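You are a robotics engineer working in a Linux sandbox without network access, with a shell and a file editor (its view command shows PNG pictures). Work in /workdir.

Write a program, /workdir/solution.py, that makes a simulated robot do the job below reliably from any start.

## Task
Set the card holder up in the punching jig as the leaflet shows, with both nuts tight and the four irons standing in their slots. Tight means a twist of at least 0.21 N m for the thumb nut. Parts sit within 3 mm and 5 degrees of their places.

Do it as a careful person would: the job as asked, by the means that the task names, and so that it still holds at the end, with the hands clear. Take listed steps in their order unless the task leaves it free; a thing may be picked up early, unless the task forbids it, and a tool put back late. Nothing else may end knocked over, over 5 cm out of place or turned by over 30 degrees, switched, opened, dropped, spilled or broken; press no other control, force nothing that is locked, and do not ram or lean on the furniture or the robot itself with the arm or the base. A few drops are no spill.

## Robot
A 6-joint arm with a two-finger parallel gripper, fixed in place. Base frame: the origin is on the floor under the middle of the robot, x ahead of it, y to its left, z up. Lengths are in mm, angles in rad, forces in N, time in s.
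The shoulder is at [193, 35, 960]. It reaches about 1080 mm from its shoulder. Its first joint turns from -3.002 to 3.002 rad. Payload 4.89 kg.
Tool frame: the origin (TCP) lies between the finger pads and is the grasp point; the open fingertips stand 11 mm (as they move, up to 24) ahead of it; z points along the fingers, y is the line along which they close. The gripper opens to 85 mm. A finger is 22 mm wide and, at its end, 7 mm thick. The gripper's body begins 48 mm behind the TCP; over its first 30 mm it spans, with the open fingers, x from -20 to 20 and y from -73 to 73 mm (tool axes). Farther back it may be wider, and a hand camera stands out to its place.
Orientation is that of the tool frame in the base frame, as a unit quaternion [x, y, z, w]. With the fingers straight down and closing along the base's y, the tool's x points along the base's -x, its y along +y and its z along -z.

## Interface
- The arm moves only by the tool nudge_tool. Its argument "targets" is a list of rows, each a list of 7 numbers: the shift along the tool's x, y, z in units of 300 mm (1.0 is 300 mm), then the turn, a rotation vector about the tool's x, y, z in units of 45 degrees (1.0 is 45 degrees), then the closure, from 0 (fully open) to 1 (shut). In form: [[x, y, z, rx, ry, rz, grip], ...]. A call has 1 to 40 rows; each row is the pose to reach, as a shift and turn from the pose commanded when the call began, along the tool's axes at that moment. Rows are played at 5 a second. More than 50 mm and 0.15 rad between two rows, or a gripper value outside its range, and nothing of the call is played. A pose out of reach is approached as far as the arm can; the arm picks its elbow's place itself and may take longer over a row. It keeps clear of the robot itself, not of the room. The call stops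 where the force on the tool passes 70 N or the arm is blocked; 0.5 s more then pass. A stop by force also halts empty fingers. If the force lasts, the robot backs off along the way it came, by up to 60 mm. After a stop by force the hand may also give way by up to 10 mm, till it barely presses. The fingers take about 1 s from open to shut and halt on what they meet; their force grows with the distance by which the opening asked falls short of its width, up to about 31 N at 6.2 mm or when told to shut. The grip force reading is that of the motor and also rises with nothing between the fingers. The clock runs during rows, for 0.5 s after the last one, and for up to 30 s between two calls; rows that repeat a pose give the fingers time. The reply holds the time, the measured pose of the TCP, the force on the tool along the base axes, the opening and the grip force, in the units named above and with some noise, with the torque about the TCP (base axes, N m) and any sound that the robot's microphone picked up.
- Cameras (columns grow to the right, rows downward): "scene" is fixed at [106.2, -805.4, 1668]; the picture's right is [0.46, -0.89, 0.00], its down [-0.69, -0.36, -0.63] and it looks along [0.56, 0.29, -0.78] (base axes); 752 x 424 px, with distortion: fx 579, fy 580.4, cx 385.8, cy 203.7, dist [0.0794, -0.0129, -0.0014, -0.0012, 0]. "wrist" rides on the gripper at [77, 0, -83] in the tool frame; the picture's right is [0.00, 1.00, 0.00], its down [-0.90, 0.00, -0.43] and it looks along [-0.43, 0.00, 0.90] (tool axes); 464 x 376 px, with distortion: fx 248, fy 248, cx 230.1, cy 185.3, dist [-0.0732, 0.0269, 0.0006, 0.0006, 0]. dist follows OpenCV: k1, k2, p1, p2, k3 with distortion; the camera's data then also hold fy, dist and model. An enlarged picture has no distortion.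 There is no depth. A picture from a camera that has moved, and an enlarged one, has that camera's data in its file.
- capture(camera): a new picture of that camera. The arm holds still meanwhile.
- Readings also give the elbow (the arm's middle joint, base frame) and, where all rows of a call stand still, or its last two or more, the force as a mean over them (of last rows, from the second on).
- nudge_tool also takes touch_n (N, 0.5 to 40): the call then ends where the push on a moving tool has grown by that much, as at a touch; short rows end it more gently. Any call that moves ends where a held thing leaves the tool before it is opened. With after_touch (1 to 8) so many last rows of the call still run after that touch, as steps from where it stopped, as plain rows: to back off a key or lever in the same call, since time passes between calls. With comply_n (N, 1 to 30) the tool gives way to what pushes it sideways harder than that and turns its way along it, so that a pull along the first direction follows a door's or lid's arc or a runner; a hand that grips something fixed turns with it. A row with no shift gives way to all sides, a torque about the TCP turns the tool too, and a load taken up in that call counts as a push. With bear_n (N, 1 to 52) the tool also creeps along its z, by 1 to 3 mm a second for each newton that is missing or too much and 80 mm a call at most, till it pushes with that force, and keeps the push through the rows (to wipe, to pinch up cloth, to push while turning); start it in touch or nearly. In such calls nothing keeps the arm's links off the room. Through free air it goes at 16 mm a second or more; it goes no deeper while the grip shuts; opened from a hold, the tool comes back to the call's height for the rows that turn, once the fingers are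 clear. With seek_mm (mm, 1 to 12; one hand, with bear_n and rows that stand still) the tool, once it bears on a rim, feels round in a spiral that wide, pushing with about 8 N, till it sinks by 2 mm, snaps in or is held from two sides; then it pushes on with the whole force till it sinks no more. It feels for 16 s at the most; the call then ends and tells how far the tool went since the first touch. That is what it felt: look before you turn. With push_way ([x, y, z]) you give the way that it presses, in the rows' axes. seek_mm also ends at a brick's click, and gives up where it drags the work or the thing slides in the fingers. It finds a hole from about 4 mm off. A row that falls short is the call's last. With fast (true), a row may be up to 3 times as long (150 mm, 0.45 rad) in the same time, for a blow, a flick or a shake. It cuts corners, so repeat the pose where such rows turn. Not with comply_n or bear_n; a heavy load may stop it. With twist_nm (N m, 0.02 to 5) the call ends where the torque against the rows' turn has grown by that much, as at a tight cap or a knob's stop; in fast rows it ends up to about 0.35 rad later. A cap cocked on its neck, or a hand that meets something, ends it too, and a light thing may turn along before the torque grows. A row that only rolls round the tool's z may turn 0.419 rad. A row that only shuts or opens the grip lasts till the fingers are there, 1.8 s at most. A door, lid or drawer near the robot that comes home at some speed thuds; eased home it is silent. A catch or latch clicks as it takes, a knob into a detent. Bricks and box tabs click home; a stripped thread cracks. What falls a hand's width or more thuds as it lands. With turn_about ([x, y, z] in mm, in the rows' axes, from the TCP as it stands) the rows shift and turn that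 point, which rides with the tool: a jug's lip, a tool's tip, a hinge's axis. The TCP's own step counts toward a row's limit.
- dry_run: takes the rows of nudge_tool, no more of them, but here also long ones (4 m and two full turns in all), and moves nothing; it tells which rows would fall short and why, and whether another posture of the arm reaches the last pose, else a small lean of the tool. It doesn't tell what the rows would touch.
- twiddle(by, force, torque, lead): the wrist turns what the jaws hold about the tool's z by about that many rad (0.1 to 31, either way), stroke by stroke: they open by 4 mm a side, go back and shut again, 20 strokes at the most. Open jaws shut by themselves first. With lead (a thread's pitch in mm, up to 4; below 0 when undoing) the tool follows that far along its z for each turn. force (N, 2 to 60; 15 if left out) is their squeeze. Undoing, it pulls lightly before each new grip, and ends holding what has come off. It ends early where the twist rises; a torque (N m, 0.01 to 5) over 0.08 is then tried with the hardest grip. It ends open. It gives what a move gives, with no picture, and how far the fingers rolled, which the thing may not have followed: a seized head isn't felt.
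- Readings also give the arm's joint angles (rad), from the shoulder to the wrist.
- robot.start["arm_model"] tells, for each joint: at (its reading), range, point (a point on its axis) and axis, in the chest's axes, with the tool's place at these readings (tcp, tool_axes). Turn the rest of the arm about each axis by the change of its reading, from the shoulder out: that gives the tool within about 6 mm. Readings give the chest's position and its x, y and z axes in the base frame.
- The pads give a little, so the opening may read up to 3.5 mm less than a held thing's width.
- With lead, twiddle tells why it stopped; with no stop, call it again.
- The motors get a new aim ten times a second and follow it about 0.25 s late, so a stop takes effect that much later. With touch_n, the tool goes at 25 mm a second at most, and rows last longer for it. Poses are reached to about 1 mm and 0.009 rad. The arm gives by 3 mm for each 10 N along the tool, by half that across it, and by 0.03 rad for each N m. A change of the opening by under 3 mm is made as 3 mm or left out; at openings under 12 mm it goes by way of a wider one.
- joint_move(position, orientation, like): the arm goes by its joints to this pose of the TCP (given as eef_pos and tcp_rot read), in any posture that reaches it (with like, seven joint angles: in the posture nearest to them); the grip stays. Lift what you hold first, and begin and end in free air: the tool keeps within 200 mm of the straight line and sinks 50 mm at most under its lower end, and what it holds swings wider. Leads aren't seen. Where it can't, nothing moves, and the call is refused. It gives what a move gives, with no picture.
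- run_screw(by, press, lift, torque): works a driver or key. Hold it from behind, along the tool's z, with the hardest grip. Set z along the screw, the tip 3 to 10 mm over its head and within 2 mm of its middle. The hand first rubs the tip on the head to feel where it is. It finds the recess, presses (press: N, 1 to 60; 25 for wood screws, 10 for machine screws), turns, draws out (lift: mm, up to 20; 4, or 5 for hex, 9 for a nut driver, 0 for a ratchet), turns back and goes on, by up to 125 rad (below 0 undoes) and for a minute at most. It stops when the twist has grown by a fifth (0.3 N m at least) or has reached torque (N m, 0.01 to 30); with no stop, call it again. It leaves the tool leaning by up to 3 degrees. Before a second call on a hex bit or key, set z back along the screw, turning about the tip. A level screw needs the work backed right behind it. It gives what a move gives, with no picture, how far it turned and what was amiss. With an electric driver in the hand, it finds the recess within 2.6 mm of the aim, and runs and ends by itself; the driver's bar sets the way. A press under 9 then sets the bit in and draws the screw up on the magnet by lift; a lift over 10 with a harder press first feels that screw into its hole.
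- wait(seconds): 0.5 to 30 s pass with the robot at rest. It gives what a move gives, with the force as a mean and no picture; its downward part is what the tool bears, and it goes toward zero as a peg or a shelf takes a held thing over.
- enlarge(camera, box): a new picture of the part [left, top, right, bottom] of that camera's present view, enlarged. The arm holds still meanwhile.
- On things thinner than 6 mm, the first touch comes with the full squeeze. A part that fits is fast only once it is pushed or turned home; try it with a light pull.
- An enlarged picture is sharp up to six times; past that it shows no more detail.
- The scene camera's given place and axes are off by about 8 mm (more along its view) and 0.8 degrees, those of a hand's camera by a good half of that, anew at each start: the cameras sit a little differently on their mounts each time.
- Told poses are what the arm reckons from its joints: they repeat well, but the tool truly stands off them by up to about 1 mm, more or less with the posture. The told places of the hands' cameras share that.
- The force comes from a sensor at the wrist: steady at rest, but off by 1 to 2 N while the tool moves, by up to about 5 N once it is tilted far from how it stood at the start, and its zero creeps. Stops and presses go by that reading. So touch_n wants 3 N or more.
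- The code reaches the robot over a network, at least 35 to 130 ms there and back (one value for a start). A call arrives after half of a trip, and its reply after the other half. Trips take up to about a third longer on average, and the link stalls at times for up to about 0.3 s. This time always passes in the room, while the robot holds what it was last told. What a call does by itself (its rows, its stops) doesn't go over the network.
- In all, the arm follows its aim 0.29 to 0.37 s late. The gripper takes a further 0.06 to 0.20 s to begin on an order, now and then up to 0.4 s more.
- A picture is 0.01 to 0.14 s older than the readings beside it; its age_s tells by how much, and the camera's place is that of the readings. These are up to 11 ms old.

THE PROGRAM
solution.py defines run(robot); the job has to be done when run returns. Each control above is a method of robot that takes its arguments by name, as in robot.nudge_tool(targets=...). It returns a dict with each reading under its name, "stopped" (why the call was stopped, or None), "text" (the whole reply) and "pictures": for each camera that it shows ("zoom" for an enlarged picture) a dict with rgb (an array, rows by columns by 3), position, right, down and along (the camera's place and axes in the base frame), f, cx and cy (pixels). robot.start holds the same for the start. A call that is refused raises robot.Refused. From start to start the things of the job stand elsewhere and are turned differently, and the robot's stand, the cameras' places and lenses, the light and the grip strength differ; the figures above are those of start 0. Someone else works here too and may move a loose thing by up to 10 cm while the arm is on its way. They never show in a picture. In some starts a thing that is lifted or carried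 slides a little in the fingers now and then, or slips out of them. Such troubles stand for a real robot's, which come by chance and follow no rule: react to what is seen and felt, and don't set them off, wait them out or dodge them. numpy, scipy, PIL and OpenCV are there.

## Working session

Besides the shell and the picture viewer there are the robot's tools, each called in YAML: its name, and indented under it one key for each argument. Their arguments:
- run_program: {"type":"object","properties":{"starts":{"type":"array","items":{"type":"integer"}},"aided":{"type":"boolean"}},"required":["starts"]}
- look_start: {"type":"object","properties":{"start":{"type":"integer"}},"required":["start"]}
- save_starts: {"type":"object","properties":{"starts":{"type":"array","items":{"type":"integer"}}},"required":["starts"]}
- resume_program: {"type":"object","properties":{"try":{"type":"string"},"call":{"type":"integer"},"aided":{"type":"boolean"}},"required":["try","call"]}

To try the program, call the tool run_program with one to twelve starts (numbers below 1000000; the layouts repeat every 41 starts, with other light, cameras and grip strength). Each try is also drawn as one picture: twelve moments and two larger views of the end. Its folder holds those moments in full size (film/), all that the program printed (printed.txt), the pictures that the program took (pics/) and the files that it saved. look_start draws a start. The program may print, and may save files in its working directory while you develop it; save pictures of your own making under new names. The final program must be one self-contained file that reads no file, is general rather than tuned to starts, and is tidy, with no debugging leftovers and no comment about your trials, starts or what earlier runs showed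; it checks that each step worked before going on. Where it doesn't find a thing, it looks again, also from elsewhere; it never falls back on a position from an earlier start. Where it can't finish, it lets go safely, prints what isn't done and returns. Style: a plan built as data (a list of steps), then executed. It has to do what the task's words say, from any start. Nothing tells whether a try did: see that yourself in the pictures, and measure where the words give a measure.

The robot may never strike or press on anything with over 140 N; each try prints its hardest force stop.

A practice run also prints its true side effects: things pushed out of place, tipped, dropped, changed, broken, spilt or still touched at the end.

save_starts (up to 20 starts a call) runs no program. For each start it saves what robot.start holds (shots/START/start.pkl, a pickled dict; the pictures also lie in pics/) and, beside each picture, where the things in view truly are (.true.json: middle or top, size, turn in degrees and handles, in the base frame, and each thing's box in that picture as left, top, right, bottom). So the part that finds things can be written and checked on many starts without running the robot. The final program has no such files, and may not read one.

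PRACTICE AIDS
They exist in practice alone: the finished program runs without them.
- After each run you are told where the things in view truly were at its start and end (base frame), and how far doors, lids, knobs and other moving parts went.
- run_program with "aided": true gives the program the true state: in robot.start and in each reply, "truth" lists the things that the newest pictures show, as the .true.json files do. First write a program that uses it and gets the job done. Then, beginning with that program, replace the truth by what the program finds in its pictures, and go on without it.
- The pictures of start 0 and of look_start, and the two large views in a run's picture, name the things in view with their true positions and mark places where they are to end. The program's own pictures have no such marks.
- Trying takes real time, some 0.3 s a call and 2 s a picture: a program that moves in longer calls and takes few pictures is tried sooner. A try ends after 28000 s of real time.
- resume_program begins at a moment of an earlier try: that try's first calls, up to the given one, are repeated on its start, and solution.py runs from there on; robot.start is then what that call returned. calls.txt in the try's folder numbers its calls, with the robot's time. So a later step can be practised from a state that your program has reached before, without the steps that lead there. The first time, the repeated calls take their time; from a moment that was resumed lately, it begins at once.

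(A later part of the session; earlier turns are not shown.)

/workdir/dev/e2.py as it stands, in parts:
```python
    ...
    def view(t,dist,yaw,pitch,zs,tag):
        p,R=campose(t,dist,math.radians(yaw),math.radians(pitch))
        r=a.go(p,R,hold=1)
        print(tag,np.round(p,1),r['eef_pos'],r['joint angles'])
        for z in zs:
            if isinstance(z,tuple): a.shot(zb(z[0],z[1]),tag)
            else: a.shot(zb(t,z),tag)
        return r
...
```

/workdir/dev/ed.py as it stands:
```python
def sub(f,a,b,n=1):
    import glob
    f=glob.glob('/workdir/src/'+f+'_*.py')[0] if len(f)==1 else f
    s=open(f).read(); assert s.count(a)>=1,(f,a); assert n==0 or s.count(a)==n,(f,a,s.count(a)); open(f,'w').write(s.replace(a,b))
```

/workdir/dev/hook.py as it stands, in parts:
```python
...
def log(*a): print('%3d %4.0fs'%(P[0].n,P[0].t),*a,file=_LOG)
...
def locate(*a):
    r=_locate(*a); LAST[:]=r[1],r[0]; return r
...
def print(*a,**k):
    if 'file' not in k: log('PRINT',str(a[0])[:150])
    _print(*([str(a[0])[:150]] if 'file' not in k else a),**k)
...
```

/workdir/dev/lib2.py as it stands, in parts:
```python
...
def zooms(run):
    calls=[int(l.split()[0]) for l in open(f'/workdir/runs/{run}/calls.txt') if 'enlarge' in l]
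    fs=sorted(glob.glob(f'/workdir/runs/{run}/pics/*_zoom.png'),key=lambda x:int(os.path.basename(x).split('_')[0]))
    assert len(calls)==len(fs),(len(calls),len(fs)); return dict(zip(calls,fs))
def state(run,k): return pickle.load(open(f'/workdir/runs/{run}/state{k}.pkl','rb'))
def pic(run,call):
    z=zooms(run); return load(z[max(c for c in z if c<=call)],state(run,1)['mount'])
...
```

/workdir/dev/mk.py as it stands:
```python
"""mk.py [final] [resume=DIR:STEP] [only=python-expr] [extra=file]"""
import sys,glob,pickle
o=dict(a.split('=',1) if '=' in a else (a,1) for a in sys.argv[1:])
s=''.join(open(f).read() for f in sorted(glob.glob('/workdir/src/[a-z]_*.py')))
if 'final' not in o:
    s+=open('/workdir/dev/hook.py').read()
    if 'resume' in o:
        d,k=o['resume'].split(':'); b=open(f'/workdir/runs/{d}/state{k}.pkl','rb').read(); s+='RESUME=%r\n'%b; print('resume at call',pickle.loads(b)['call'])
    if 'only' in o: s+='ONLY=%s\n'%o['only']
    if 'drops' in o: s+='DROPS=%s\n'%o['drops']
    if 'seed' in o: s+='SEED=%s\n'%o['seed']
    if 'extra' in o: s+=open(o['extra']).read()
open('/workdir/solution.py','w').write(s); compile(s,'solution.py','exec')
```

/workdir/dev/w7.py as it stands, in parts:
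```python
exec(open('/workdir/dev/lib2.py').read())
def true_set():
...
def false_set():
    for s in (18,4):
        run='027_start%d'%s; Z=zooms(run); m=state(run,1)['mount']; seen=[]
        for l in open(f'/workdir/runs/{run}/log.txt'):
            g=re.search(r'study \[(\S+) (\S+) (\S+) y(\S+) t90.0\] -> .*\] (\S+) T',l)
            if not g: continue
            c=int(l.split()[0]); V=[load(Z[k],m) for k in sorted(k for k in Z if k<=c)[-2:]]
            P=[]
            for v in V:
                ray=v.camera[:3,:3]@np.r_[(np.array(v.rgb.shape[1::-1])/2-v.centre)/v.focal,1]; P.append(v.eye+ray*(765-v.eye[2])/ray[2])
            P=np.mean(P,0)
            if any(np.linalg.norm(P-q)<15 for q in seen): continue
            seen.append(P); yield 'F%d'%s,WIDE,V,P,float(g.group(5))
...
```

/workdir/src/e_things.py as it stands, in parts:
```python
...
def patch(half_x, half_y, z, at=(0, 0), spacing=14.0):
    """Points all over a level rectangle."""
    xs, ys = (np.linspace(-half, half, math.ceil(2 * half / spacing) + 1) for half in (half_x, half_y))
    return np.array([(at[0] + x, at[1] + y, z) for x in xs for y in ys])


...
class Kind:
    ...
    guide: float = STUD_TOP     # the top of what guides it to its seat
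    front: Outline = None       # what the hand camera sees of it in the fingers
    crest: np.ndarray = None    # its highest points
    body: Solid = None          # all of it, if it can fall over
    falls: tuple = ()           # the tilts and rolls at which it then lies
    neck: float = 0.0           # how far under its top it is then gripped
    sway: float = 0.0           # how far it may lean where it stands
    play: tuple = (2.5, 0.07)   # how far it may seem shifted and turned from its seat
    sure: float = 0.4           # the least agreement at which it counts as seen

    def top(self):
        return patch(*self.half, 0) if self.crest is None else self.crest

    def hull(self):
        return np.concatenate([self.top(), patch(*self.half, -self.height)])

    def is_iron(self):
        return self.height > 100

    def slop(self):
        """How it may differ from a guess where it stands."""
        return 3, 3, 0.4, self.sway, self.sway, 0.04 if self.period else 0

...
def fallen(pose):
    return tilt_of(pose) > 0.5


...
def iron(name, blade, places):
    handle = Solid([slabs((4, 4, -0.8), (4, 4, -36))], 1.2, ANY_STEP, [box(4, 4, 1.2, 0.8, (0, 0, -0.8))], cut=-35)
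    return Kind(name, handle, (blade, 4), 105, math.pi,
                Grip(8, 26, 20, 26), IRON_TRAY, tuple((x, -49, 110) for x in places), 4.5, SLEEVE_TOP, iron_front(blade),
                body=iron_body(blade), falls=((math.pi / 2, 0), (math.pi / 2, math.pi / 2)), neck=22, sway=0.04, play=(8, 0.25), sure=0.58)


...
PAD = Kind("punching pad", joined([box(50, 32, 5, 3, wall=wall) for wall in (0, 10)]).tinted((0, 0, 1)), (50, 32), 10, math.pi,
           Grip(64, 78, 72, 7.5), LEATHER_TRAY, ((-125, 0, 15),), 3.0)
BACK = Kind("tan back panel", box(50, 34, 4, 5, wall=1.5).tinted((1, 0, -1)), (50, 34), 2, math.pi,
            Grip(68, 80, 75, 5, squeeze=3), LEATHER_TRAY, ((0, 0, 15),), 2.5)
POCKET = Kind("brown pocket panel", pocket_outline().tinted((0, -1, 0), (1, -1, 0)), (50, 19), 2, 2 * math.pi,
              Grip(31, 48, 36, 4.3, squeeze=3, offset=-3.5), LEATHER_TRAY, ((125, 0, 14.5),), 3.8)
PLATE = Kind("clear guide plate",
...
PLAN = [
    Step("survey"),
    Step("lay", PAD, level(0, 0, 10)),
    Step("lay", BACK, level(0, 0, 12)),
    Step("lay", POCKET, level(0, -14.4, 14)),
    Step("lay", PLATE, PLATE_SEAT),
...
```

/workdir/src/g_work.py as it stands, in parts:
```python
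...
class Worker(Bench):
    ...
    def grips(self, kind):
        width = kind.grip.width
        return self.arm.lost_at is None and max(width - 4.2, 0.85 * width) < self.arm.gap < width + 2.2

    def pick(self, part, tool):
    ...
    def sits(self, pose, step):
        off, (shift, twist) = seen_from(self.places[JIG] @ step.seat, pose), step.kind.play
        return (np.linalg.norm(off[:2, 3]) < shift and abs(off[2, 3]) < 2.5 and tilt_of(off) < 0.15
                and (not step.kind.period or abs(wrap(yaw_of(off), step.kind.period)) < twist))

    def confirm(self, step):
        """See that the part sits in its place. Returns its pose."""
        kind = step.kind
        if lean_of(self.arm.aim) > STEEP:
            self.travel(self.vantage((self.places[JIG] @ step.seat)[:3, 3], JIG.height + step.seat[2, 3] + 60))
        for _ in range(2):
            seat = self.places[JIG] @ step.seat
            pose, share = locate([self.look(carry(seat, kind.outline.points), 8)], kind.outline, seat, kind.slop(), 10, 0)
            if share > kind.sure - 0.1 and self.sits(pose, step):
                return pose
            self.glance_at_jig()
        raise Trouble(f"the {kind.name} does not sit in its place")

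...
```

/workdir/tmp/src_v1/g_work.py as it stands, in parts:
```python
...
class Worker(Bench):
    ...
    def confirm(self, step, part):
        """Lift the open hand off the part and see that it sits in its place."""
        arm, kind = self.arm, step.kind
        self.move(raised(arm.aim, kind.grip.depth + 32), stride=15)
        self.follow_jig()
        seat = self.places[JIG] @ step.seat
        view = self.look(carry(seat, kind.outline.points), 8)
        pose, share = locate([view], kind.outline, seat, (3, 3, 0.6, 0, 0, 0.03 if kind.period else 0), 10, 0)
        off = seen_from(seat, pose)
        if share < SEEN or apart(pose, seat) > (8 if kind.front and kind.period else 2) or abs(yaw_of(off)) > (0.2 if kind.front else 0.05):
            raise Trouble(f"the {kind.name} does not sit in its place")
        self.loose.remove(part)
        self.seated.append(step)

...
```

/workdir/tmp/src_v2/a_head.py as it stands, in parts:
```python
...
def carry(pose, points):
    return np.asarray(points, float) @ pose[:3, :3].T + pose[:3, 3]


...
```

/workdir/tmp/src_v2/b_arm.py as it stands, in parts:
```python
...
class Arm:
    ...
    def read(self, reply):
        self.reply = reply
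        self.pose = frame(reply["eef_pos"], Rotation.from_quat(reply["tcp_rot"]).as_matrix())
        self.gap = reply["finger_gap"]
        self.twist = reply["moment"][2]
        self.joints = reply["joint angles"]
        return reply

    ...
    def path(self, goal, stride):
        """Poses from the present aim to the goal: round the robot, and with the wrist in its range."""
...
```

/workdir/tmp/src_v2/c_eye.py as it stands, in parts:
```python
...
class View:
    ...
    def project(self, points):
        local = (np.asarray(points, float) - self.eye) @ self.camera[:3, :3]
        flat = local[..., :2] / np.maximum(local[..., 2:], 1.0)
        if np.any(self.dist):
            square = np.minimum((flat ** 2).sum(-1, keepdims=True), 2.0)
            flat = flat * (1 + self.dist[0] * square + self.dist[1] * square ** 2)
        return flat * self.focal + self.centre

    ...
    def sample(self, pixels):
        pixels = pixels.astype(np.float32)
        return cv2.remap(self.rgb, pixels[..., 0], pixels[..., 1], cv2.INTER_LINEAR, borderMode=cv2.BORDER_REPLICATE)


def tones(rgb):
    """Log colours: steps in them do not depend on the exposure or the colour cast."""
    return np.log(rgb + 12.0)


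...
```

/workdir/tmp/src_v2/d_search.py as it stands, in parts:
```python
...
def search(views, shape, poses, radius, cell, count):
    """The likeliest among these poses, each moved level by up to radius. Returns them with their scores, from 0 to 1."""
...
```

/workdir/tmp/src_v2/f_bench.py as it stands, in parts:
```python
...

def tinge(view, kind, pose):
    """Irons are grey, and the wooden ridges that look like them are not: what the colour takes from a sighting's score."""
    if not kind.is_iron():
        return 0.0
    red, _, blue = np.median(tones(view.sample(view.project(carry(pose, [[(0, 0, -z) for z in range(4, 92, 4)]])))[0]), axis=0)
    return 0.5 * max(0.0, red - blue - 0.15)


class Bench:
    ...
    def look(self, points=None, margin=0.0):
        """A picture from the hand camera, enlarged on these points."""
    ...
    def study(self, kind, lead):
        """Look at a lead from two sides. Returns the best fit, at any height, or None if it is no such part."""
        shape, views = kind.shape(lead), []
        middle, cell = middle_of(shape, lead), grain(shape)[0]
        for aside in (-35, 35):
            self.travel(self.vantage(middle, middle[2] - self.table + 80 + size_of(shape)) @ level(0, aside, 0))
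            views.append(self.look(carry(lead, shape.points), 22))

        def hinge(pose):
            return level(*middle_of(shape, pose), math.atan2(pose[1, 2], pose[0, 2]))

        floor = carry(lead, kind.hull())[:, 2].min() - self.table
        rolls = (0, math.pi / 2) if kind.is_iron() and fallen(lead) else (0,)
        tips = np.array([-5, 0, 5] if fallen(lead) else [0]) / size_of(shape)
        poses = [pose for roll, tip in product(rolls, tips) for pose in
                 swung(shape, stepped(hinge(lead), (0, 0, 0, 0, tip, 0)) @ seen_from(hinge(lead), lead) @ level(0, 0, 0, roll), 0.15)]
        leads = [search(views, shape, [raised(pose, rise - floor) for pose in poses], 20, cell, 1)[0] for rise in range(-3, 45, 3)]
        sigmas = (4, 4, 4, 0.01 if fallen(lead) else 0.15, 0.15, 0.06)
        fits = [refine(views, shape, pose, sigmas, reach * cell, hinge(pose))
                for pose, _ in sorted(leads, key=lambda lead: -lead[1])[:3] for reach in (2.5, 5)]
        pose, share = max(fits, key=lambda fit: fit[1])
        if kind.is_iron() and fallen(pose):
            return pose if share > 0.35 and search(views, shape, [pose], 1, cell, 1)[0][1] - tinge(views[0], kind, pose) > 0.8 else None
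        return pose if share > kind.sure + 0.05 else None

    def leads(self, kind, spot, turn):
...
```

```bash
cd /workdir && cat dev/hook.py dev/ed.py dev/sum.py; ls runs | tail -30; cat dev/lib2.py
```

```text
# ================= dev hook
import pickle, time, sys
_LOG=open('log.txt','w',buffering=1)
_TR=open('truth.pkl','wb')
def show(p): return '[%.1f %.1f %.1f y%.1f t%.1f]'%(*p[:3,3],math.degrees(yaw_of(p)),math.degrees(tilt_of(p)))
class Proxy:
    def __init__(s,r): s.r=r; s.start=r.start; s.Refused=r.Refused; s.n=0; s.truth={}; s.t=0; s.pic=0
    def __getattr__(s,name):
        def call(**k):
            fake=False
            if name=='nudge_tool' and ARMED[0] and W[0].held and np.abs(k['targets'][-1][:3]).max()>.003:
                rows=k['targets']; ARMED[0]-=len(rows)
                if ARMED[0]<=0:
                    i=max(0,ARMED[0]+len(rows)-1); ARMED[0]=0; fake=True; rows=(rows+rows[-1:]*5)[:min(40,i+5)]
                    k['targets']=[r[:6]+[r[6] if j<i else max(0,1-(W[0].arm.gap+14)/85)] for j,r in enumerate(rows)]
            rep=getattr(s.r,name)(**k); s.n+=1
            if fake: rep['stopped']='INJECTED: the held thing left the tool'
            pass; s.t=rep.get('time',s.t)
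            why=rep.get('stopped')
            if why and "row's line" not in why: log('   STOP',name,why[:70],rep.get('eef_pos'))
            if 'twist_nm' in k or (name=='twiddle' and why): log('   MOMENT',rep['moment'],rep['finger_gap'],rep['finger_force'])
            snd=[l for l in rep['text'].split('\n') if 'sound' in l.lower() or 'heard' in l.lower() or 'microphone' in l.lower()]
            if snd: log('   SOUND',snd[0][:120])
            if rep.get('truth'):
                s.last=rep['truth']
                if name=='enlarge': pickle.dump((s.n,rep['truth']),_TR); _TR.flush()
                for t in rep['truth']:
                    same=s.truth.setdefault(t['name'],[]); c=np.array(t['centre'])
                    if not any(np.linalg.norm(c-o)<2.5 for o in same):
                        if len(same)>=(2 if any(w in t['name'] for w in('washer','nut','stitching')) else 1) and name in('enlarge','capture') and not(W[0] and W[0].held and W[0].held.kind.name==t['name']): log('   TRUTH',t['name'],t['centre'],t['yaw'],t.get('tilt'))
                        same.append(c)
            return rep
        return call
P=[None]; W=[None]; ARMED=[0]; DROPS={}
def log(*a): print('%3d %4.0fs'%(P[0].n,P[0].t),*a,file=_LOG)
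def true_near(name,pose,h):
    c=carry(pose,(0,0,-h/2)); L=[t for t in getattr(P[0],'last',[]) if t['name']==name]
    if not L: return ''
    t=min(L,key=lambda t:np.linalg.norm(c-t['centre']))
    return 'T%s y%.0f t%s'%(np.round(np.r_[t['centre'][:2]-c[:2],t['centre'][2]-c[2] if fallen(pose) else t['foot_top_z'][0]-c[2]+h/2],1),wrap(t['yaw']-math.degrees(yaw_of(pose)),180),t.get('tilt'))
def wrapm(cls,name,after):
    f=getattr(cls,name)
    def g(s,*a,**k):
        pre=None if getattr(s,'hold',None) is None else s.hold.copy()
        r=f(s,*a,**k); after(s,a,r,pre); return r
    setattr(cls,name,g)
_refine=refine; _locate=locate; LAST=[0,None]; FITS=[]
def locate(*a):
    r=_locate(*a); LAST[:]=r[1],r[0]; return r
def refine(*a):
    r=_refine(*a); FITS.append((a[2],)+r); del FITS[:-6]; return r
def BEST(): return max(FITS,key=lambda f:f[2])
def slid(): g,p,sh=FITS[-1]; return 'steady%s%.2f slid%s%.2f'%(show(seen_from(g,LAST[1])),LAST[0],show(seen_from(g,p)),sh)
_settle=Arm.settle
def settle(s,g,pt,w):
    n=P[0].n; _settle(s,g,pt,w)
    if w<.3 and P[0].n-n>8: log('  settle',P[0].n-n,np.round((carry(s.pose,pt)-carry(g,pt))[:2],2))
Arm.settle=settle
wrapm(Bench,'find_fixtures',lambda s,a,r,p:log('fixtures',*[show(x) for x in s.places.values()]))
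wrapm(Bench,'survey',lambda s,a,r,p:log('survey',np.round(s.mount*[1,1,1,1e3,1e3,1e3],1),*[f.name[:4]+show(x) for f,x in s.places.items()],true_near(JIG.name,s.places[JIG],14)))
wrapm(Bench,'glance',lambda s,a,r,p:log(' glance',a[0].name,'%.2f'%LAST[0],show(seen_from(s.places[a[0]],LAST[1]))) if r is None or LAST[0]<.35 or apart(r,s.places[a[0]])>(.9 if a[0] is JIG else 3) else None)
wrapm(Worker,'best_grasp',lambda s,a,r,p:log(' grasp unease %.1f lean %.2f wrist %.1f'%(r[0],lean_of(r[1]),s.arm.wrist_turn(r[1]))) if r[0]>4 or lean_of(r[1])>.05 else None)
wrapm(Worker,'approach',lambda s,a,r,p:log(' found' if r is not None else ' NOT FOUND',show(a[0].pose),'%.2f'%LAST[0],true_near(a[0].kind.name,a[0].pose,a[0].kind.height)))
wrapm(Worker,'see_held',lambda s,a,r,p:log(' held','SLID' if np.allclose(s.arm.pose@s.hold,FITS[-1][1]) else '',slid(),'gap',s.arm.gap,true_near(s.held.kind.name,s.arm.pose@s.hold,s.held.kind.height)))
wrapm(Worker,'insert',lambda s,a,r,p:log(' insert short %.1f'%r,np.round((s.arm.pose-a[1])[:2,3],1),s.arm.reply['wrist_force']))
wrapm(Worker,'confirm',lambda s,a,r,p:log(' placed',show(seen_from(s.places[JIG]@a[0].seat,LAST[1])),'%.2f'%LAST[0],true_near(a[0].kind.name,s.places[JIG]@a[0].seat,a[0].kind.height)))
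wrapm(Worker,'see_nut',lambda s,a,r,p:log(' nut rise %.1f'%r[1],*['%.2f'%f[2] for f in FITS[-3:]]))
wrapm(Worker,'put_down',lambda s,a,r,p:log(' put down',show(s.loose[0].pose)))
wrapm(Bench,'study',lambda s,a,r,p:log(' study',show(a[1]),'->','OK' if r is not None else 'no',show(BEST()[1]),'%.2f'%BEST()[2],true_near(a[0].name,BEST()[1],a[0].height)))
wrapm(Bench,'leads',lambda s,a,r,p:log(' leads',*['%.0f,%.0f,t%.0f'%(*carry(x,(0,0,-a[0].height/2))[:2],math.degrees(tilt_of(x))) for x in r]))
_perform=Worker.perform
def perform(s,step):
    KI={k:i for i,k in enumerate(KINDS)}
    st=dict(mount=s.mount,table=s.table,places={f.name:p for f,p in s.places.items()},leaflet=s.leaflet,loose=[(KI[p.kind],p.home,p.pose,p.astray,p.lost_near) for p in s.loose],seated=[PLAN.index(x) for x in s.seated],step=PLAN.index(step),call=P[0].n,model=P[0].start['arm_model'],lens={**P[0].start['pictures']['wrist'],'rgb':None},lens_tool=s.lens_tool,opening=s.arm.opening,shift=s.plate_shift)
    pickle.dump(st,open('state%d.pkl'%PLAN.index(step),'wb'))
    log('STEP',PLAN.index(step),step,'(real %.0fs)'%(time.time()-T0)); return _perform(s,step)
Worker.perform=perform
_print=print
def print(*a,**k):
    if 'file' not in k: log('PRINT',str(a[0])[:150])
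    _print(*([str(a[0])[:150]] if 'file' not in k else a),**k)
_run=run; _init=Bench.__init__; T0=time.time()
RESUME=None
def init(s,robot):
    W[0]=s
    if RESUME:
        st=pickle.loads(RESUME); robot.start['arm_model']=st['model']; robot.start['pictures']={'wrist':{**st['lens'],'rgb':np.zeros((376,464,3),np.uint8)}}
    _init(s,robot)
    if RESUME:
        s.mount,s.table,s.leaflet,s.lens_tool=st['mount'],st['table'],st['leaflet'],st['lens_tool']; s.arm.opening=st['opening']; s.plate_shift=st.get('shift',np.eye(4) if st['step']>4 else None)
        s.places={f:st['places'][f.name] for f in (JIG,LEATHER_TRAY,IRON_TRAY)}; s.loose=[Part(KINDS[i],*p) for i,*p in st['loose']]; s.seated=[PLAN[i] for i in st['seated']]
        P[0].n=st['call']; FIRST[0]=st['step']
Bench.__init__=init
FIRST=[0]; SEED=0; ONLY=None
_perform2=Worker.perform
def perform2(s,step):
    i=PLAN.index(step)
    if i<FIRST[0] or (i and ONLY is not None and i not in ONLY): return True
    ARMED[0]=DROPS.get(i,0)
    if isinstance(ARMED[0],tuple): ARMED[0]=int(np.random.default_rng([i,SEED,int(abs(s.lens_tool[0,3]*10)),int(abs(P[0].start['pictures']['wrist']['f']*100))]).integers(*ARMED[0])); log('DROP at row',ARMED[0])
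    ok=_perform2(s,step)
    if not ok and DROPS and i>4:
        log('PRINT FAILED STEP'); s.withdraw(); s.loose=[p for p in s.loose if p.lost_near is None]; return True
    return ok
Worker.perform=perform2
def run(robot):
    P[0]=Proxy(robot); _run(P[0]); log('END real %.0fs'%(time.time()-T0))
def sub(f,a,b,n=1):
    import glob
    f=glob.glob('/workdir/src/'+f+'_*.py')[0] if len(f)==1 else f
    s=open(f).read(); assert s.count(a)>=1,(f,a); assert n==0 or s.count(a)==n,(f,a,s.count(a)); open(f,'w').write(s.replace(a,b))
"""sum.py RUN : only the unusual lines of each log"""
import sys,glob,re
for f in sorted(glob.glob(f'/workdir/runs/{sys.argv[1]}_start*/log.txt')):
    print('==',f.split('/')[-2]); step=''; 
    for l in open(f):
        l=l.rstrip(); m=re.search(r'STEP (\d+)',l)
        if m: step=m.group(1); continue
        odd=any(w in l for w in('PRINT','NOT FOUND','study','leads','glance','SLID','put down','SOUND','left the tool','END','DROP'))
        m=re.search(r'insert short (\S+)',l); odd|=bool(m and float(m.group(1))>3.2)
        m=re.search(r'(found|placed) \[.*?\] (\S+)',l); odd|=bool(m and float(m.group(2))<.62)
        m=re.search(r'steady\[.*?\](\S+) slid\[.*?\](\S+)',l); odd|=bool(m and max(float(m.group(1)),float(m.group(2)))<.55)
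        m=re.search(r'unease (\S+)',l); odd|=bool(m and float(m.group(1))>7)
        if odd: print(step,l[:165])
024_start4
024_start5
024_start8
025_start4
025_start5
025_start8
026_start10
026_start6
026_start7
026_start9
027_start1
027_start14
027_start18
027_start4
027_start5
027_start8
028_start1
028_start11
028_start12
028_start13
028_start14
028_start18
028_start4
028_start5
029_start0
029_start2
029_start3
029_start6
029_start7
029_start9
import pickle,json,glob,time,sys,os
sys.path.insert(0,'/workdir/dev'); from mont import mont
exec(''.join(open(f).read() for f in sorted(glob.glob('/workdir/src/[a-z]_*.py'))))
def view_of(d):
    v=View.__new__(View); v.__dict__.update(d); v.rgb=v.rgb.astype(np.float32); return v
def load(png,mount=np.zeros(6)):
    j=json.load(open(png[:-4]+'.json')); j['rgb']=cv2.imread(png)[...,::-1].copy()
    return View(j,mount)
def show(p): return '[%.2f %.2f %.2f | %.2f tilt %.2f]'%(*p[:3,3],math.degrees(yaw_of(p)),math.degrees(tilt_of(p)))
CAM=frame((77,0,-83),np.array([[0,1,0],[-.903,0,-.43],[-.43,0,.903]]).T)
def draw(v,outl,pose,im=None,col=(0,255,0)):
    if im is None: im=np.ascontiguousarray(v.rgb[...,::-1]).astype(np.uint8)
    for p in v.project(carry(pose,outl.seen(carry(np.linalg.inv(pose),v.eye)).points)): cv2.circle(im,(int(p[0]*16),int(p[1]*16)),12,col,-1,cv2.LINE_AA,4)
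    return im
def plan(v,T,x,z,half=75,cell=.4,y=0):
    s=np.arange(-half,half,cell); X,Y=np.meshgrid(s+x,y-s)
    px=v.project(carry(T,np.stack([X,Y,0*X+z],-1))); im=np.ascontiguousarray(v.sample(px)[...,::-1]).astype(np.uint8)
    for g in range(-200,201,10):
        c=int((g-x+half)/cell); r=int((half-g+y)/cell)
        if 0<=c<im.shape[1]: cv2.line(im,(c,0),(c,6),(0,255,0),1); (g%20==0) and cv2.putText(im,str(g),(c-8,16),0,.3,(0,255,0))
        if 0<=r<im.shape[0]: cv2.line(im,(0,r),(6,r),(0,255,0),1); (g%20==0) and cv2.putText(im,str(g),(8,r+3),0,.3,(0,255,0))
    return im
import re
def zooms(run):
    calls=[int(l.split()[0]) for l in open(f'/workdir/runs/{run}/calls.txt') if 'enlarge' in l]
    fs=sorted(glob.glob(f'/workdir/runs/{run}/pics/*_zoom.png'),key=lambda x:int(os.path.basename(x).split('_')[0]))
    assert len(calls)==len(fs),(len(calls),len(fs)); return dict(zip(calls,fs))
def state(run,k): return pickle.load(open(f'/workdir/runs/{run}/state{k}.pkl','rb'))
def pic(run,call):
    z=zooms(run); return load(z[max(c for c in z if c<=call)],state(run,1)['mount'])
def bgr(v,text=''):
    im=np.ascontiguousarray(v.rgb[...,::-1]).astype(np.uint8); cv2.putText(im,text,(4,14),0,.5,(0,255,0)); return im
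```

```bash
cd /workdir && cat runs/029_start6/log.txt | cut -c1-220 | head -150
```

```text
  0    0s STEP 0 survey the bench (real 0s)
  8   15s fixtures [518.8 78.2 762.6 y91.2 t0.0] [680.8 -235.2 754.8 y81.1 t0.0] [520.2 -482.0 764.2 y91.4 t0.0]
 30   52s survey [  2.4  -3.   -1.3 -10.1   1.3   0.8] leat[519.7 80.4 761.9 y-88.8 t0.0] punc[676.5 -223.2 763.9 y-99.1 t0.0] iron[522.8 -480.9 761.9 y-88.6 t0.0] T[-0.5 -0.8  0.1] y0 t0
 30   52s DROP at row 33
 30   52s STEP 1 lay the punching pad (real 42s)
 34   59s  found [518.0 205.8 765.1 y-86.8 t0.0] 0.96 T[ 0.  -0.8 -0.1] y-0 t0
 41   75s    STOP nudge_tool INJECTED: the held thing left the tool [676.5, -217.0, 830.8]
 41   75s PRINT lay the punching pad: the arm stopped: INJECTED: the held thing left the tool
 49   85s  study [676.5 -223.2 773.9 y-99.1 t0.0] -> no [689.5 -244.8 781.9 y-103.1 t11.1] 0.25 T[-11.7 134.3 -22. ] y50 t10
 55   88s  leads 679,-111,t0 681,-111,t0 668,-272,t0
 61   95s  study [679.3 -111.2 767.9 y-51.6 t0.0] -> OK [677.4 -109.8 770.0 y-52.6 t9.6] 0.94 T[ -0.3  -0.4 -10.1] y-0 t10
 61   95s  grasp unease 0.5 lean 0.17 wrist 0.6
 64   99s  found [677.5 -109.5 769.5 y-52.6 t9.6] 1.00 T[-0.4 -0.7 -9.6] y-0 t10
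 75  115s  held  steady[-0.4 0.8 -0.0 y0.1 t0.3]0.75 slid[-0.1 0.8 -0.1 y0.1 t0.2]0.75 gap 64.0 T[-0.6 -1.2 -0.6] y-0 t0
 80  127s  insert short 0.4 [ 0.6 -0.2] [-0.1, 0.2, 0.3]
 83  130s  placed [0.3 0.4 0.0 y0.0 t0.0] 0.90 T[ 0.4 -1.2  0.1] y0 t0
 83  130s DROP at row 17
 83  130s STEP 2 lay the tan back panel (real 108s)
 86  135s  found [520.6 80.9 764.9 y-90.8 t0.0] 0.90 T[-0.6 -0.9  0.1] y-0 t0
 92  147s    STOP nudge_tool INJECTED: the held thing left the tool [675.4, -214.0, 824.1]
 92  147s PRINT lay the tan back panel: the arm stopped: INJECTED: the held thing left the tool
100  157s  study [676.6 -222.8 775.9 y-99.0 t0.0] -> OK [676.2 -223.0 773.8 y-99.1 t4.6] 0.52 T[-22.2 126.  -21.8] y6 t9
100  157s DROP at row 18
100  157s STEP 3 lay the brown pocket panel (real 131s)
103  161s  found [523.1 -44.1 764.8 y-85.8 t0.0] 1.00 T[-0.1 -0.9  0.2] y-0 t0
109  174s    STOP nudge_tool INJECTED: the held thing left the tool [658.6, -220.0, 833.3]
109  174s PRINT lay the brown pocket panel: the arm stopped: INJECTED: the held thing left the tool
118  186s  study [662.4 -220.5 777.9 y-99.0 t0.0] -> OK [650.2 -206.6 782.3 y-82.7 t7.7] 0.88 T[-0.2 -0.6 -6.3] y-0 t8
118  186s  grasp unease 12.9 lean 0.32 wrist 1.0
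121  190s  found [650.4 -206.8 782.2 y-82.8 t7.7] 0.94 T[-0.4 -0.4 -6.2] y-0 t8
132  205s  held  steady[-0.1 0.1 -0.1 y-0.2 t0.6]0.65 slid[0.0 0.1 -0.1 y-0.3 t0.6]0.65 gap 31.2 T[-0.6 -0.4 -0.1] y0 t1
139  219s  insert short 2.5 [-0.1  0.1] [-1.3, -0.1, 3.0]
145  222s PRINT lay the brown pocket panel: the brown pocket panel does not sit in its place
153  234s  study [661.8 -220.1 780.5 y-99.1 t0.8] -> OK [662.4 -220.1 780.1 y-98.9 t5.5] 0.79 T[-0.4 -1.  -4.1] y-0 t6
153  234s DROP at row 28
153  234s STEP 4 lay the clear guide plate (real 207s)
158  240s  found [552.2 -410.7 785.8 y-88.5 t0.0] 0.82 T[-0.2 -0.3 -2.7] y-1 t0
167  255s  glance punching jig 0.34 [9.1 0.3 0.0 y0.0 t0.0]
169  258s    STOP nudge_tool INJECTED: the held thing left the tool [676.7, -222.7, 1004.7]
169  258s PRINT lay the clear guide plate: the arm stopped: INJECTED: the held thing left the tool
177  267s  study [676.3 -222.9 804.0 y-99.1 t0.0] -> OK [692.6 -231.4 815.1 y-110.5 t18.7] 0.62 T[  1.3  -1.  -13.7] y0 t19
177  267s  grasp unease 0.4 lean 0.33 wrist -0.2
180  271s  found [692.7 -231.3 815.0 y-110.4 t18.7] 0.75 T[  1.3  -1.  -13.6] y0 t19
188  283s  glance punching jig 0.34 [10.5 0.0 0.0 y-0.0 t0.0]
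195  293s  held  steady[-0.3 0.0 -0.2 y-0.2 t0.4]0.78 slid[-0.3 0.1 -0.2 y-0.2 t0.4]0.78 gap 19.6 T[-0.7 -0.7 -2. ] y0 t0
200  304s  insert short -1.6 [-0.2 -0.1] [-0.2, 0.1, 1.6]
203  307s  placed [0.5 -0.5 -1.7 y0.0 t0.0] 0.87 T[-0.5 -1.6 -3.9] y-0 t0
204  310s END real 277s
```

```bash
cd /workdir && cat > dev/x1.py <<'EOF'
exec(open('/workdir/dev/lib2.py').read())
for run in sorted(glob.glob('runs/02[789]_start*')):
    run=os.path.basename(run); step=0; out=[]
    z=zooms(run)
    for l in open(f'runs/{run}/log.txt'):
        m=re.search(r'STEP (\d+)',l)
        if m: step=int(m.group(1))
        if ' placed' in l and step in (1,2,3):
            call=int(l.split()[0]); v=pic(run,call); st=state(run,step)
            pose=st['places']['punching jig']@PLAN[step].seat
            pts=patch(35,9,0,(0,-3),7)
            t=np.median(tones(v.sample(v.project(carry(pose,pts))[None])[0]),axis=0)
            out.append('%d: g%.2f r-b %.2f r-g %.2f'%(step,t[1],t[0]-t[2],t[0]-t[1]))
    print(run,' | '.join(out))
EOF
python3 dev/x1.py; sed -n 1,200p runs/029_start2/log.txt | cut -c1-200 | sed -n '/STEP 3/,/STEP 4/p'
```

```text
027_start1 1: g5.59 r-b 0.08 r-g 0.00 | 2: g4.90 r-b 1.18 r-g 0.47 | 3: g4.45 r-b 0.82 r-g 0.49
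027_start14 1: g5.07 r-b 0.17 r-g 0.05 | 2: g4.39 r-b 1.22 r-g 0.51 | 3: g3.94 r-b 0.76 r-g 0.46
027_start18 1: g5.30 r-b 0.03 r-g 0.00 | 2: g4.55 r-b 0.98 r-g 0.45 | 3: g4.20 r-b 0.59 r-g 0.39
027_start4 1: g5.40 r-b 0.09 r-g 0.03 | 2: g4.67 r-b 1.32 r-g 0.52 | 3: g4.19 r-b 0.91 r-g 0.54
027_start5 1: g5.51 r-b 0.07 r-g 0.02 | 2: g4.94 r-b 1.17 r-g 0.46 | 3: g4.40 r-b 0.74 r-g 0.47
027_start8 1: g5.48 r-b 0.19 r-g 0.06 | 2: g4.72 r-b 1.26 r-g 0.52 | 3: g4.17 r-b 0.86 r-g 0.50
028_start1 1: g5.56 r-b 0.12 r-g 0.02 | 2: g4.97 r-b 1.20 r-g 0.48 | 3: g4.40 r-b 0.84 r-g 0.51
028_start11 1: g5.22 r-b 0.09 r-g 0.03 | 2: g4.64 r-b 1.19 r-g 0.49 | 3: g4.08 r-b 0.76 r-g 0.46
028_start12 1: g5.48 r-b 0.08 r-g -0.00 | 2: g4.78 r-b 1.37 r-g 0.48 | 3: g4.11 r-b 1.01 r-g 0.53
028_start13 1: g5.33 r-b 0.02 r-g -0.02 | 2: g4.62 r-b 1.02 r-g 0.44 | 3: g4.09 r-b 0.61 r-g 0.37
028_start14 2: g4.39 r-b 1.22 r-g 0.51 | 3: g3.94 r-b 0.79 r-g 0.48
028_start18 1: g5.29 r-b 0.03 r-g 0.00 | 2: g4.59 r-b 1.00 r-g 0.44 | 3: g4.16 r-b 0.58 r-g 0.39
028_start4 1: g5.42 r-b 0.09 r-g 0.04 | 2: g4.62 r-b 1.32 r-g 0.51 | 3: g4.14 r-b 0.91 r-g 0.54
028_start5 1: g5.55 r-b 0.07 r-g 0.01 | 2: g4.87 r-b 1.17 r-g 0.47 | 3: g4.43 r-b 0.72 r-g 0.46
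029_start0 1: g5.32 r-b 0.09 r-g 0.05 | 3: g4.14 r-b 0.69 r-g 0.48
029_start2 2: g5.14 r-b 1.12 r-g 0.44 | 3: g4.62 r-b 0.79 r-g 0.50
029_start3 2: g4.78 r-b 1.30 r-g 0.48
029_start6 1: g5.29 r-b 0.05 r-g -0.01
029_start7 1: g5.08 r-b 0.10 r-g 0.02 | 2: g4.71 r-b 1.12 r-g 0.47 | 3: g4.01 r-b 0.70 r-g 0.42
029_start9 1: g5.50 r-b 0.23 r-g 0.08 | 2: g5.27 r-b 1.04 r-g 0.31
 99  149s STEP 3 lay the brown pocket panel (real 133s)
102  154s  found [572.0 -85.2 764.2 y-94.6 t0.0] 1.00 T[0.  0.2 0.8] y-0 t0
108  167s    STOP nudge_tool INJECTED: the held thing left the tool [628.8, -226.3, 832.3]
108  167s PRINT lay the brown pocket panel: the arm stopped: INJECTED: the held thing left the tool
116  177s  study [628.7 -229.7 778.1 y-172.5 t0.0] -> OK [628.0 -227.2 782.9 y-169.6 t13.8] 0.58 T[ 0.  -0.1 -4.9] y-0 t13
116  177s  grasp unease 29.0 lean 0.51 wrist -0.8
119  182s  found [628.1 -227.5 782.2 y-169.5 t13.8] 0.69 T[-0.1  0.3 -4.3] y-0 t13
130  197s PRINT lay the brown pocket panel: the brown pocket panel is not in the fingers as it should be
138  213s  put down [605.6 162.3 757.2 y-98.1 t0.1]
144  221s  study [605.6 162.3 757.2 y-98.1 t0.1] -> no [608.4 177.7 767.2 y-97.8 t0.3] 0.00 T[  18.6 -403.7   10.8] y-69 t5
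150  225s  leads
156  229s  leads 897,33,t0 841,60,t0 862,52,t0
162  236s  study [897.5 32.7 760.1 y151.3 t0.0] -> no [893.6 33.4 773.3 y151.8 t14.6] 0.25 T[-266.5 -259.2    4.6] y41 t5
168  243s  study [841.1 59.9 760.1 y154.7 t0.0] -> no [838.5 58.1 767.0 y154.9 t12.4] 0.25 T[-211.7 -284.3   11. ] y38 t5
173  248s  study [862.0 51.5 760.1 y154.7 t0.0] -> no [842.4 56.7 766.4 y156.3 t15.4] 0.23 T[-215.5 -283.    11.6] y37 t5
179  253s  leads
185  258s  leads
191  263s  leads 493,-123,t0 493,-100,t0 589,-178,t0 614,-167,t0
197  270s  study [492.8 -123.4 760.1 y-85.9 t0.0] -> no [488.5 -126.0 757.9 y-90.1 t11.3] 0.22 T[ 138.7 -100.    20.1] y-77 t5
203  276s  study [492.8 -100.4 760.1 y-89.4 t0.0] -> no [490.0 -124.9 749.5 y-89.6 t3.4] 0.22 T[ 137.1 -101.1   28.5] y-77 t5
209  283s  study [588.8 -177.7 760.1 y178.8 t0.0] -> no [589.2 -178.4 755.3 y-175.5 t6.5] 0.21 T[ 37.8 -47.7  22.6] y9 t5
215  289s  study [614.0 -167.2 760.1 y10.3 t0.0] -> no [595.5 -171.3 759.4 y1.1 t13.7] 0.25 T[ 31.7 -54.7  18.6] y12 t5
221  296s  leads
227  304s  study [570.9 -85.2 764.6 y-97.9 t0.0] -> no [564.2 -97.4 777.6 y-107.2 t7.6] 0.04 T[  62.8 -128.7    0.4] y-60 t5
232  310s  study [628.5 -229.9 778.1 y-172.5 t0.0] -> OK [627.9 -225.4 783.1 y-167.2 t4.8] 0.80 T[-1.  -0.6 -5.1] y0 t5
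232  310s  grasp unease 12.4 lean 0.37 wrist -0.7
235  315s  found [627.7 -225.4 782.9 y-166.9 t4.8] 0.60 T[-0.7 -0.6 -4.9] y-0 t5
246  330s  held  steady[-0.1 -0.4 -0.1 y0.1 t0.3]0.83 slid[-0.0 -0.4 -0.4 y0.1 t0.3]0.83 gap 31.3 T[-0.8 -0.3 -0.7] y0 t0
253  344s  insert short 1.6 [-0.  -0.1] [-0.3, -0.7, 1.5]
256  347s  placed [0.1 0.2 -0.4 y-0.2 t0.0] 0.96 T[-0.7 -0.2 -0.1] y-0 t0
256  347s DROP at row 29
256  347s STEP 4 lay the clear guide plate (real 309s)
```

```bash
cd /workdir && python3 - <<'EOF'
import glob,re,collections
G=collections.defaultdict(list)
for f in glob.glob('runs/02[3-9]_start*/log.txt'):
    step=0
    for l in open(f):
        m=re.search(r'STEP (\d+)',l)
        if m: step=int(m.group(1))
        m=re.search(r' held .* gap (\S+)',l)
        if m: G[step].append(float(m.group(1)))
for k in sorted(G): print(k,len(G[k]),sorted(G[k])[:4],sorted(G[k])[-3:])
EOF
grep -n "" runs/029_start2/calls.txt | sed -n 119,131p | cut -c1-250
```

```text
0 67 [8.0, 8.0, 8.0, 8.0] [64.0, 64.0, 64.0]
1 24 [63.9, 63.9, 63.9, 63.9] [68.0, 68.0, 68.1]
2 23 [31.1, 31.2, 31.2, 67.8] [68.1, 68.1, 68.1]
3 23 [19.6, 19.6, 19.6, 31.1] [31.3, 31.3, 31.4]
4 24 [17.9, 18.1, 18.1, 19.5] [19.7, 20.0, 20.0]
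5 16 [17.6, 17.9, 17.9, 17.9] [18.1, 18.1, 18.1]
6 15 [17.9, 17.9, 17.9, 18.0] [18.1, 18.1, 18.1]
7 12 [26.6, 26.7, 26.7, 26.8] [27.2, 27.3, 27.4]
9 12 [26.7, 26.7, 26.8, 26.8] [28.0, 28.1, 28.1]
10 3 [8.0, 8.1, 8.1] [8.0, 8.1, 8.1]
11 3 [8.0, 8.1, 8.1] [8.0, 8.1, 8.1]
12 3 [8.0, 8.1, 8.1] [8.0, 8.1, 8.1]
13 30 [7.9, 7.9, 8.0, 8.0] [8.2, 8.2, 8.2]
14 24 [7.9, 7.9, 8.0, 8.0] [8.2, 8.2, 8.2]
15 24 [7.9, 7.9, 8.0, 8.0] [8.2, 8.2, 8.2]
16 36 [7.9, 7.9, 8.0, 8.0] [8.1, 8.2, 8.2]
119:119 181.8 s enlarge
120:120 183.0 s nudge_tool
121:121 185.6 s nudge_tool
122:122 187.7 s nudge_tool
123:123 190.1 s nudge_tool
124:124 191.8 s nudge_tool
125:125 192.9 s nudge_tool
126:126 194.8 s nudge_tool
127:127 195.9 s nudge_tool
128:128 197.1 s nudge_tool
129:129 197.1 s enlarge
130:130 197.3 s enlarge
131:131 199.1 s nudge_tool
```

```bash
cd /workdir && python3 - <<'EOF'
exec(open('dev/ed.py').read())
sub('g','''        width = kind.grip.width
        return self.arm.lost_at is None and max(width - 4.2, 0.85 * width) < self.arm.gap < width + 2.2
''','''        arm, width = self.arm, kind.grip.width
        return arm.lost_at is None and max(width - 4.2, 0.85 * width, arm.opening + 1) < arm.gap < width + 2.2
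''')
sub('f','''def tinge(view, kind, pose):
    """Irons are grey, and the wooden ridges that look like them are not: what the colour takes from a sighting's score."""
    if not kind.is_iron():
        return 0.0
    red, _, blue = np.median(tones(view.sample(view.project(carry(pose, [[(0, 0, -z) for z in range(4, 92, 4)]])))[0]), axis=0)
    return 0.5 * max(0.0, red - blue - 0.15)
''','''def tinge(view, kind, pose):
    """What a wrong colour takes from a sighting's score."""
    core = [(0, 0, -z) for z in range(4, 92, 4)] if kind.is_iron() else patch(0.7 * kind.half[0], 0.3 * kind.half[1], 0, spacing=7)
    red, _, blue = np.median(tones(view.sample(view.project(carry(pose, [core])))[0]), axis=0)
    return 0.5 * abs(red - blue - np.clip(red - blue, *kind.warmth))
''')
sub('e','''    sure: float = 0.4           # the least agreement at which it counts as seen
''','''    sure: float = 0.4           # the least agreement at which it counts as seen
    warmth: tuple = (-9, 9)     # the range of its log ratio of red to blue
''')
sub('e','''play=(8, 0.25), sure=0.58)''','''play=(8, 0.25), sure=0.58,
                warmth=(-9, 0.15))''')
sub('e','''LEATHER_TRAY, ((-125, 0, 15),), 3.0)''','''LEATHER_TRAY, ((-125, 0, 15),), 3.0, warmth=(-9, 0.35))''')
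sub('e','''LEATHER_TRAY, ((0, 0, 15),), 2.5)''','''LEATHER_TRAY, ((0, 0, 15),), 2.5, warmth=(0.85, 9))''')
sub('e','''LEATHER_TRAY, ((125, 0, 14.5),), 3.8)''','''LEATHER_TRAY, ((125, 0, 14.5),), 3.8, warmth=(0.45, 9))''')
sub('f','''        return pose if share > kind.sure + 0.05 else None
''','''        return pose if share - (0 if kind.sway else tinge(views[0], kind, pose)) > kind.sure + 0.05 else None
''')
sub('g','''            pose, share = locate([self.look(carry(seat, kind.outline.points), 8)], kind.outline, seat, kind.slop(), 10, 0)
            if share > kind.sure - 0.1 and self.sits(pose, step):
''','''            view = self.look(carry(seat, kind.outline.points), 8)
            pose, share = locate([view], kind.outline, seat, kind.slop(), 10, 0)
            if share - tinge(view, kind, pose) > kind.sure - 0.1 and self.sits(pose, step):
''')
EOF
grep -n "tinge" src/*.py
```

```text
src/f_bench.py:9:def tinge(view, kind, pose):
src/f_bench.py:269:            return pose if share > 0.35 and search(views, shape, [pose], 1, cell, 1)[0][1] - tinge(views[0], kind, pose) > 0.8 else None
src/f_bench.py:270:        return pose if share - (0 if kind.sway else tinge(views[0], kind, pose)) > kind.sure + 0.05 else None
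src/f_bench.py:281:                found += [(each, score - tinge(view, kind, each))
src/g_work.py:244:            if share - tinge(view, kind, pose) > kind.sure - 0.1 and self.sits(pose, step):
```

```bash
cd /workdir && python3 - <<'EOF'
exec(open('dev/ed.py').read())
sub('f','''    core = [(0, 0, -z) for z in range(4, 92, 4)] if kind.is_iron() else patch(0.7 * kind.half[0], 0.3 * kind.half[1], 0, spacing=7)
''','''    core = patch(0.7 * kind.half[0], 0.3 * kind.half[1], 0, spacing=7)
    if kind.is_iron():
        core = [(0, 0, -z) for z in range(4, 92 if fallen(pose) else 36, 4)]
''')
sub('f','share - (0 if kind.sway else tinge(views[0], kind, pose))','share - tinge(views[0], kind, pose)')
EOF
cat > dev/x1.py <<'EOF'
exec(open('/workdir/dev/lib2.py').read())
for run in sorted(glob.glob('runs/02[78]_start*')):
    run=os.path.basename(run); step=0; out=[]
    z=zooms(run)
    for l in open(f'runs/{run}/log.txt'):
        m=re.search(r'STEP (\d+)',l)
        if m: step=int(m.group(1))
        if ' placed' in l and step in (1,2,3,13,14,15,16):
            call=int(l.split()[0]); v=pic(run,call); st=state(run,step)
            pose=st['places']['punching jig']@PLAN[step].seat
            k=PLAN[step].kind
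            pose,sh=locate([v],k.outline,pose,k.slop(),10,0)
            out.append('%d: %.2f/%.2f'%(step,sh,tinge(v,k,pose)))
    print(run,' | '.join(out))
EOF
python3 dev/x1.py
```

```text
027_start1 1: 0.88/0.00 | 2: 0.67/0.00 | 3: 0.56/0.00
027_start14 1: 0.92/0.00 | 2: 0.93/0.00 | 3: 0.85/0.00
027_start18 1: 0.90/0.00 | 2: 0.90/0.00 | 3: 0.88/0.00 | 13: 1.00/0.05 | 14: 1.00/0.09 | 15: 0.93/0.00
027_start4 1: 0.94/0.00 | 2: 0.93/0.00 | 3: 0.94/0.00 | 13: 0.95/0.12 | 14: 0.93/0.04 | 15: 0.88/0.00
027_start5 1: 0.91/0.00 | 2: 0.93/0.00 | 3: 0.50/0.00 | 13: 0.57/0.11 | 14: 0.95/0.00 | 15: 0.98/0.00 | 16: 0.53/0.24
027_start8 1: 0.75/0.00 | 2: 0.90/0.00 | 3: 0.88/0.00 | 13: 1.00/0.20 | 14: 0.93/0.14 | 15: 0.98/0.08 | 16: 0.95/0.00
028_start1 1: 0.92/0.00 | 2: 0.80/0.00 | 3: 0.56/0.00 | 13: 0.88/0.01 | 14: 1.00/0.09 | 15: 1.00/0.08 | 16: 1.00/0.04
028_start11 1: 0.92/0.00 | 2: 0.93/0.00 | 3: 0.80/0.00 | 13: 0.97/0.02 | 14: 0.88/0.00 | 15: 1.00/0.00 | 16: 0.90/0.00
028_start12 1: 0.94/0.00 | 2: 0.93/0.00 | 3: 0.69/0.00 | 13: 1.00/0.14 | 14: 0.57/0.17 | 15: 0.98/0.00 | 16: 0.92/0.00
028_start13 1: 0.90/0.00 | 2: 0.90/0.00 | 3: 0.88/0.00 | 13: 1.00/0.18 | 14: 1.00/0.14 | 15: 0.87/0.00 | 16: 1.00/0.00
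028_start14 2: 0.97/0.00 | 3: 0.82/0.00 | 13: 1.00/0.20 | 14: 1.00/0.19 | 15: 1.00/0.00 | 16: 0.96/0.00
028_start18 1: 0.86/0.00 | 2: 0.84/0.00 | 3: 0.85/0.00 | 13: 0.93/0.14 | 14: 0.95/0.06 | 15: 1.00/0.00 | 16: 1.00/0.00
028_start4 1: 0.90/0.00 | 2: 0.93/0.00 | 3: 0.88/0.00 | 13: 1.00/0.14 | 14: 0.95/0.10 | 15: 1.00/0.00 | 16: 1.00/0.00
028_start5 1: 0.79/0.00 | 2: 0.93/0.00 | 3: 0.88/0.00 | 13: 0.83/0.00 | 14: 0.96/0.00 | 15: 0.98/0.00 | 16: 0.98/0.00
```

```bash
cd /workdir && python3 - <<'EOF'
exec(open('dev/ed.py').read())
sub('f','''    """What a wrong colour takes from a sighting's score."""
    core = patch(0.7 * kind.half[0], 0.3 * kind.half[1], 0, spacing=7)
    if kind.is_iron():
        core = [(0, 0, -z) for z in range(4, 92 if fallen(pose) else 36, 4)]
''','''    """What a wrong colour takes from a sighting's score. A standing iron mirrors the colours round it."""
    if kind.is_iron() and not fallen(pose):
        return 0.0
    core = [(0, 0, -z) for z in range(4, 92, 4)] if kind.is_iron() else patch(0.7 * kind.half[0], 0.3 * kind.half[1], 0, spacing=7)
''')
EOF
python3 dev/mk.py only='[1,2,3,4,5,7,8,9,10,13,15]' drops='{5:(3,36),7:(3,36),9:(3,36),13:(3,40),15:(3,40)}' seed=1
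```

```text
(no output)
```

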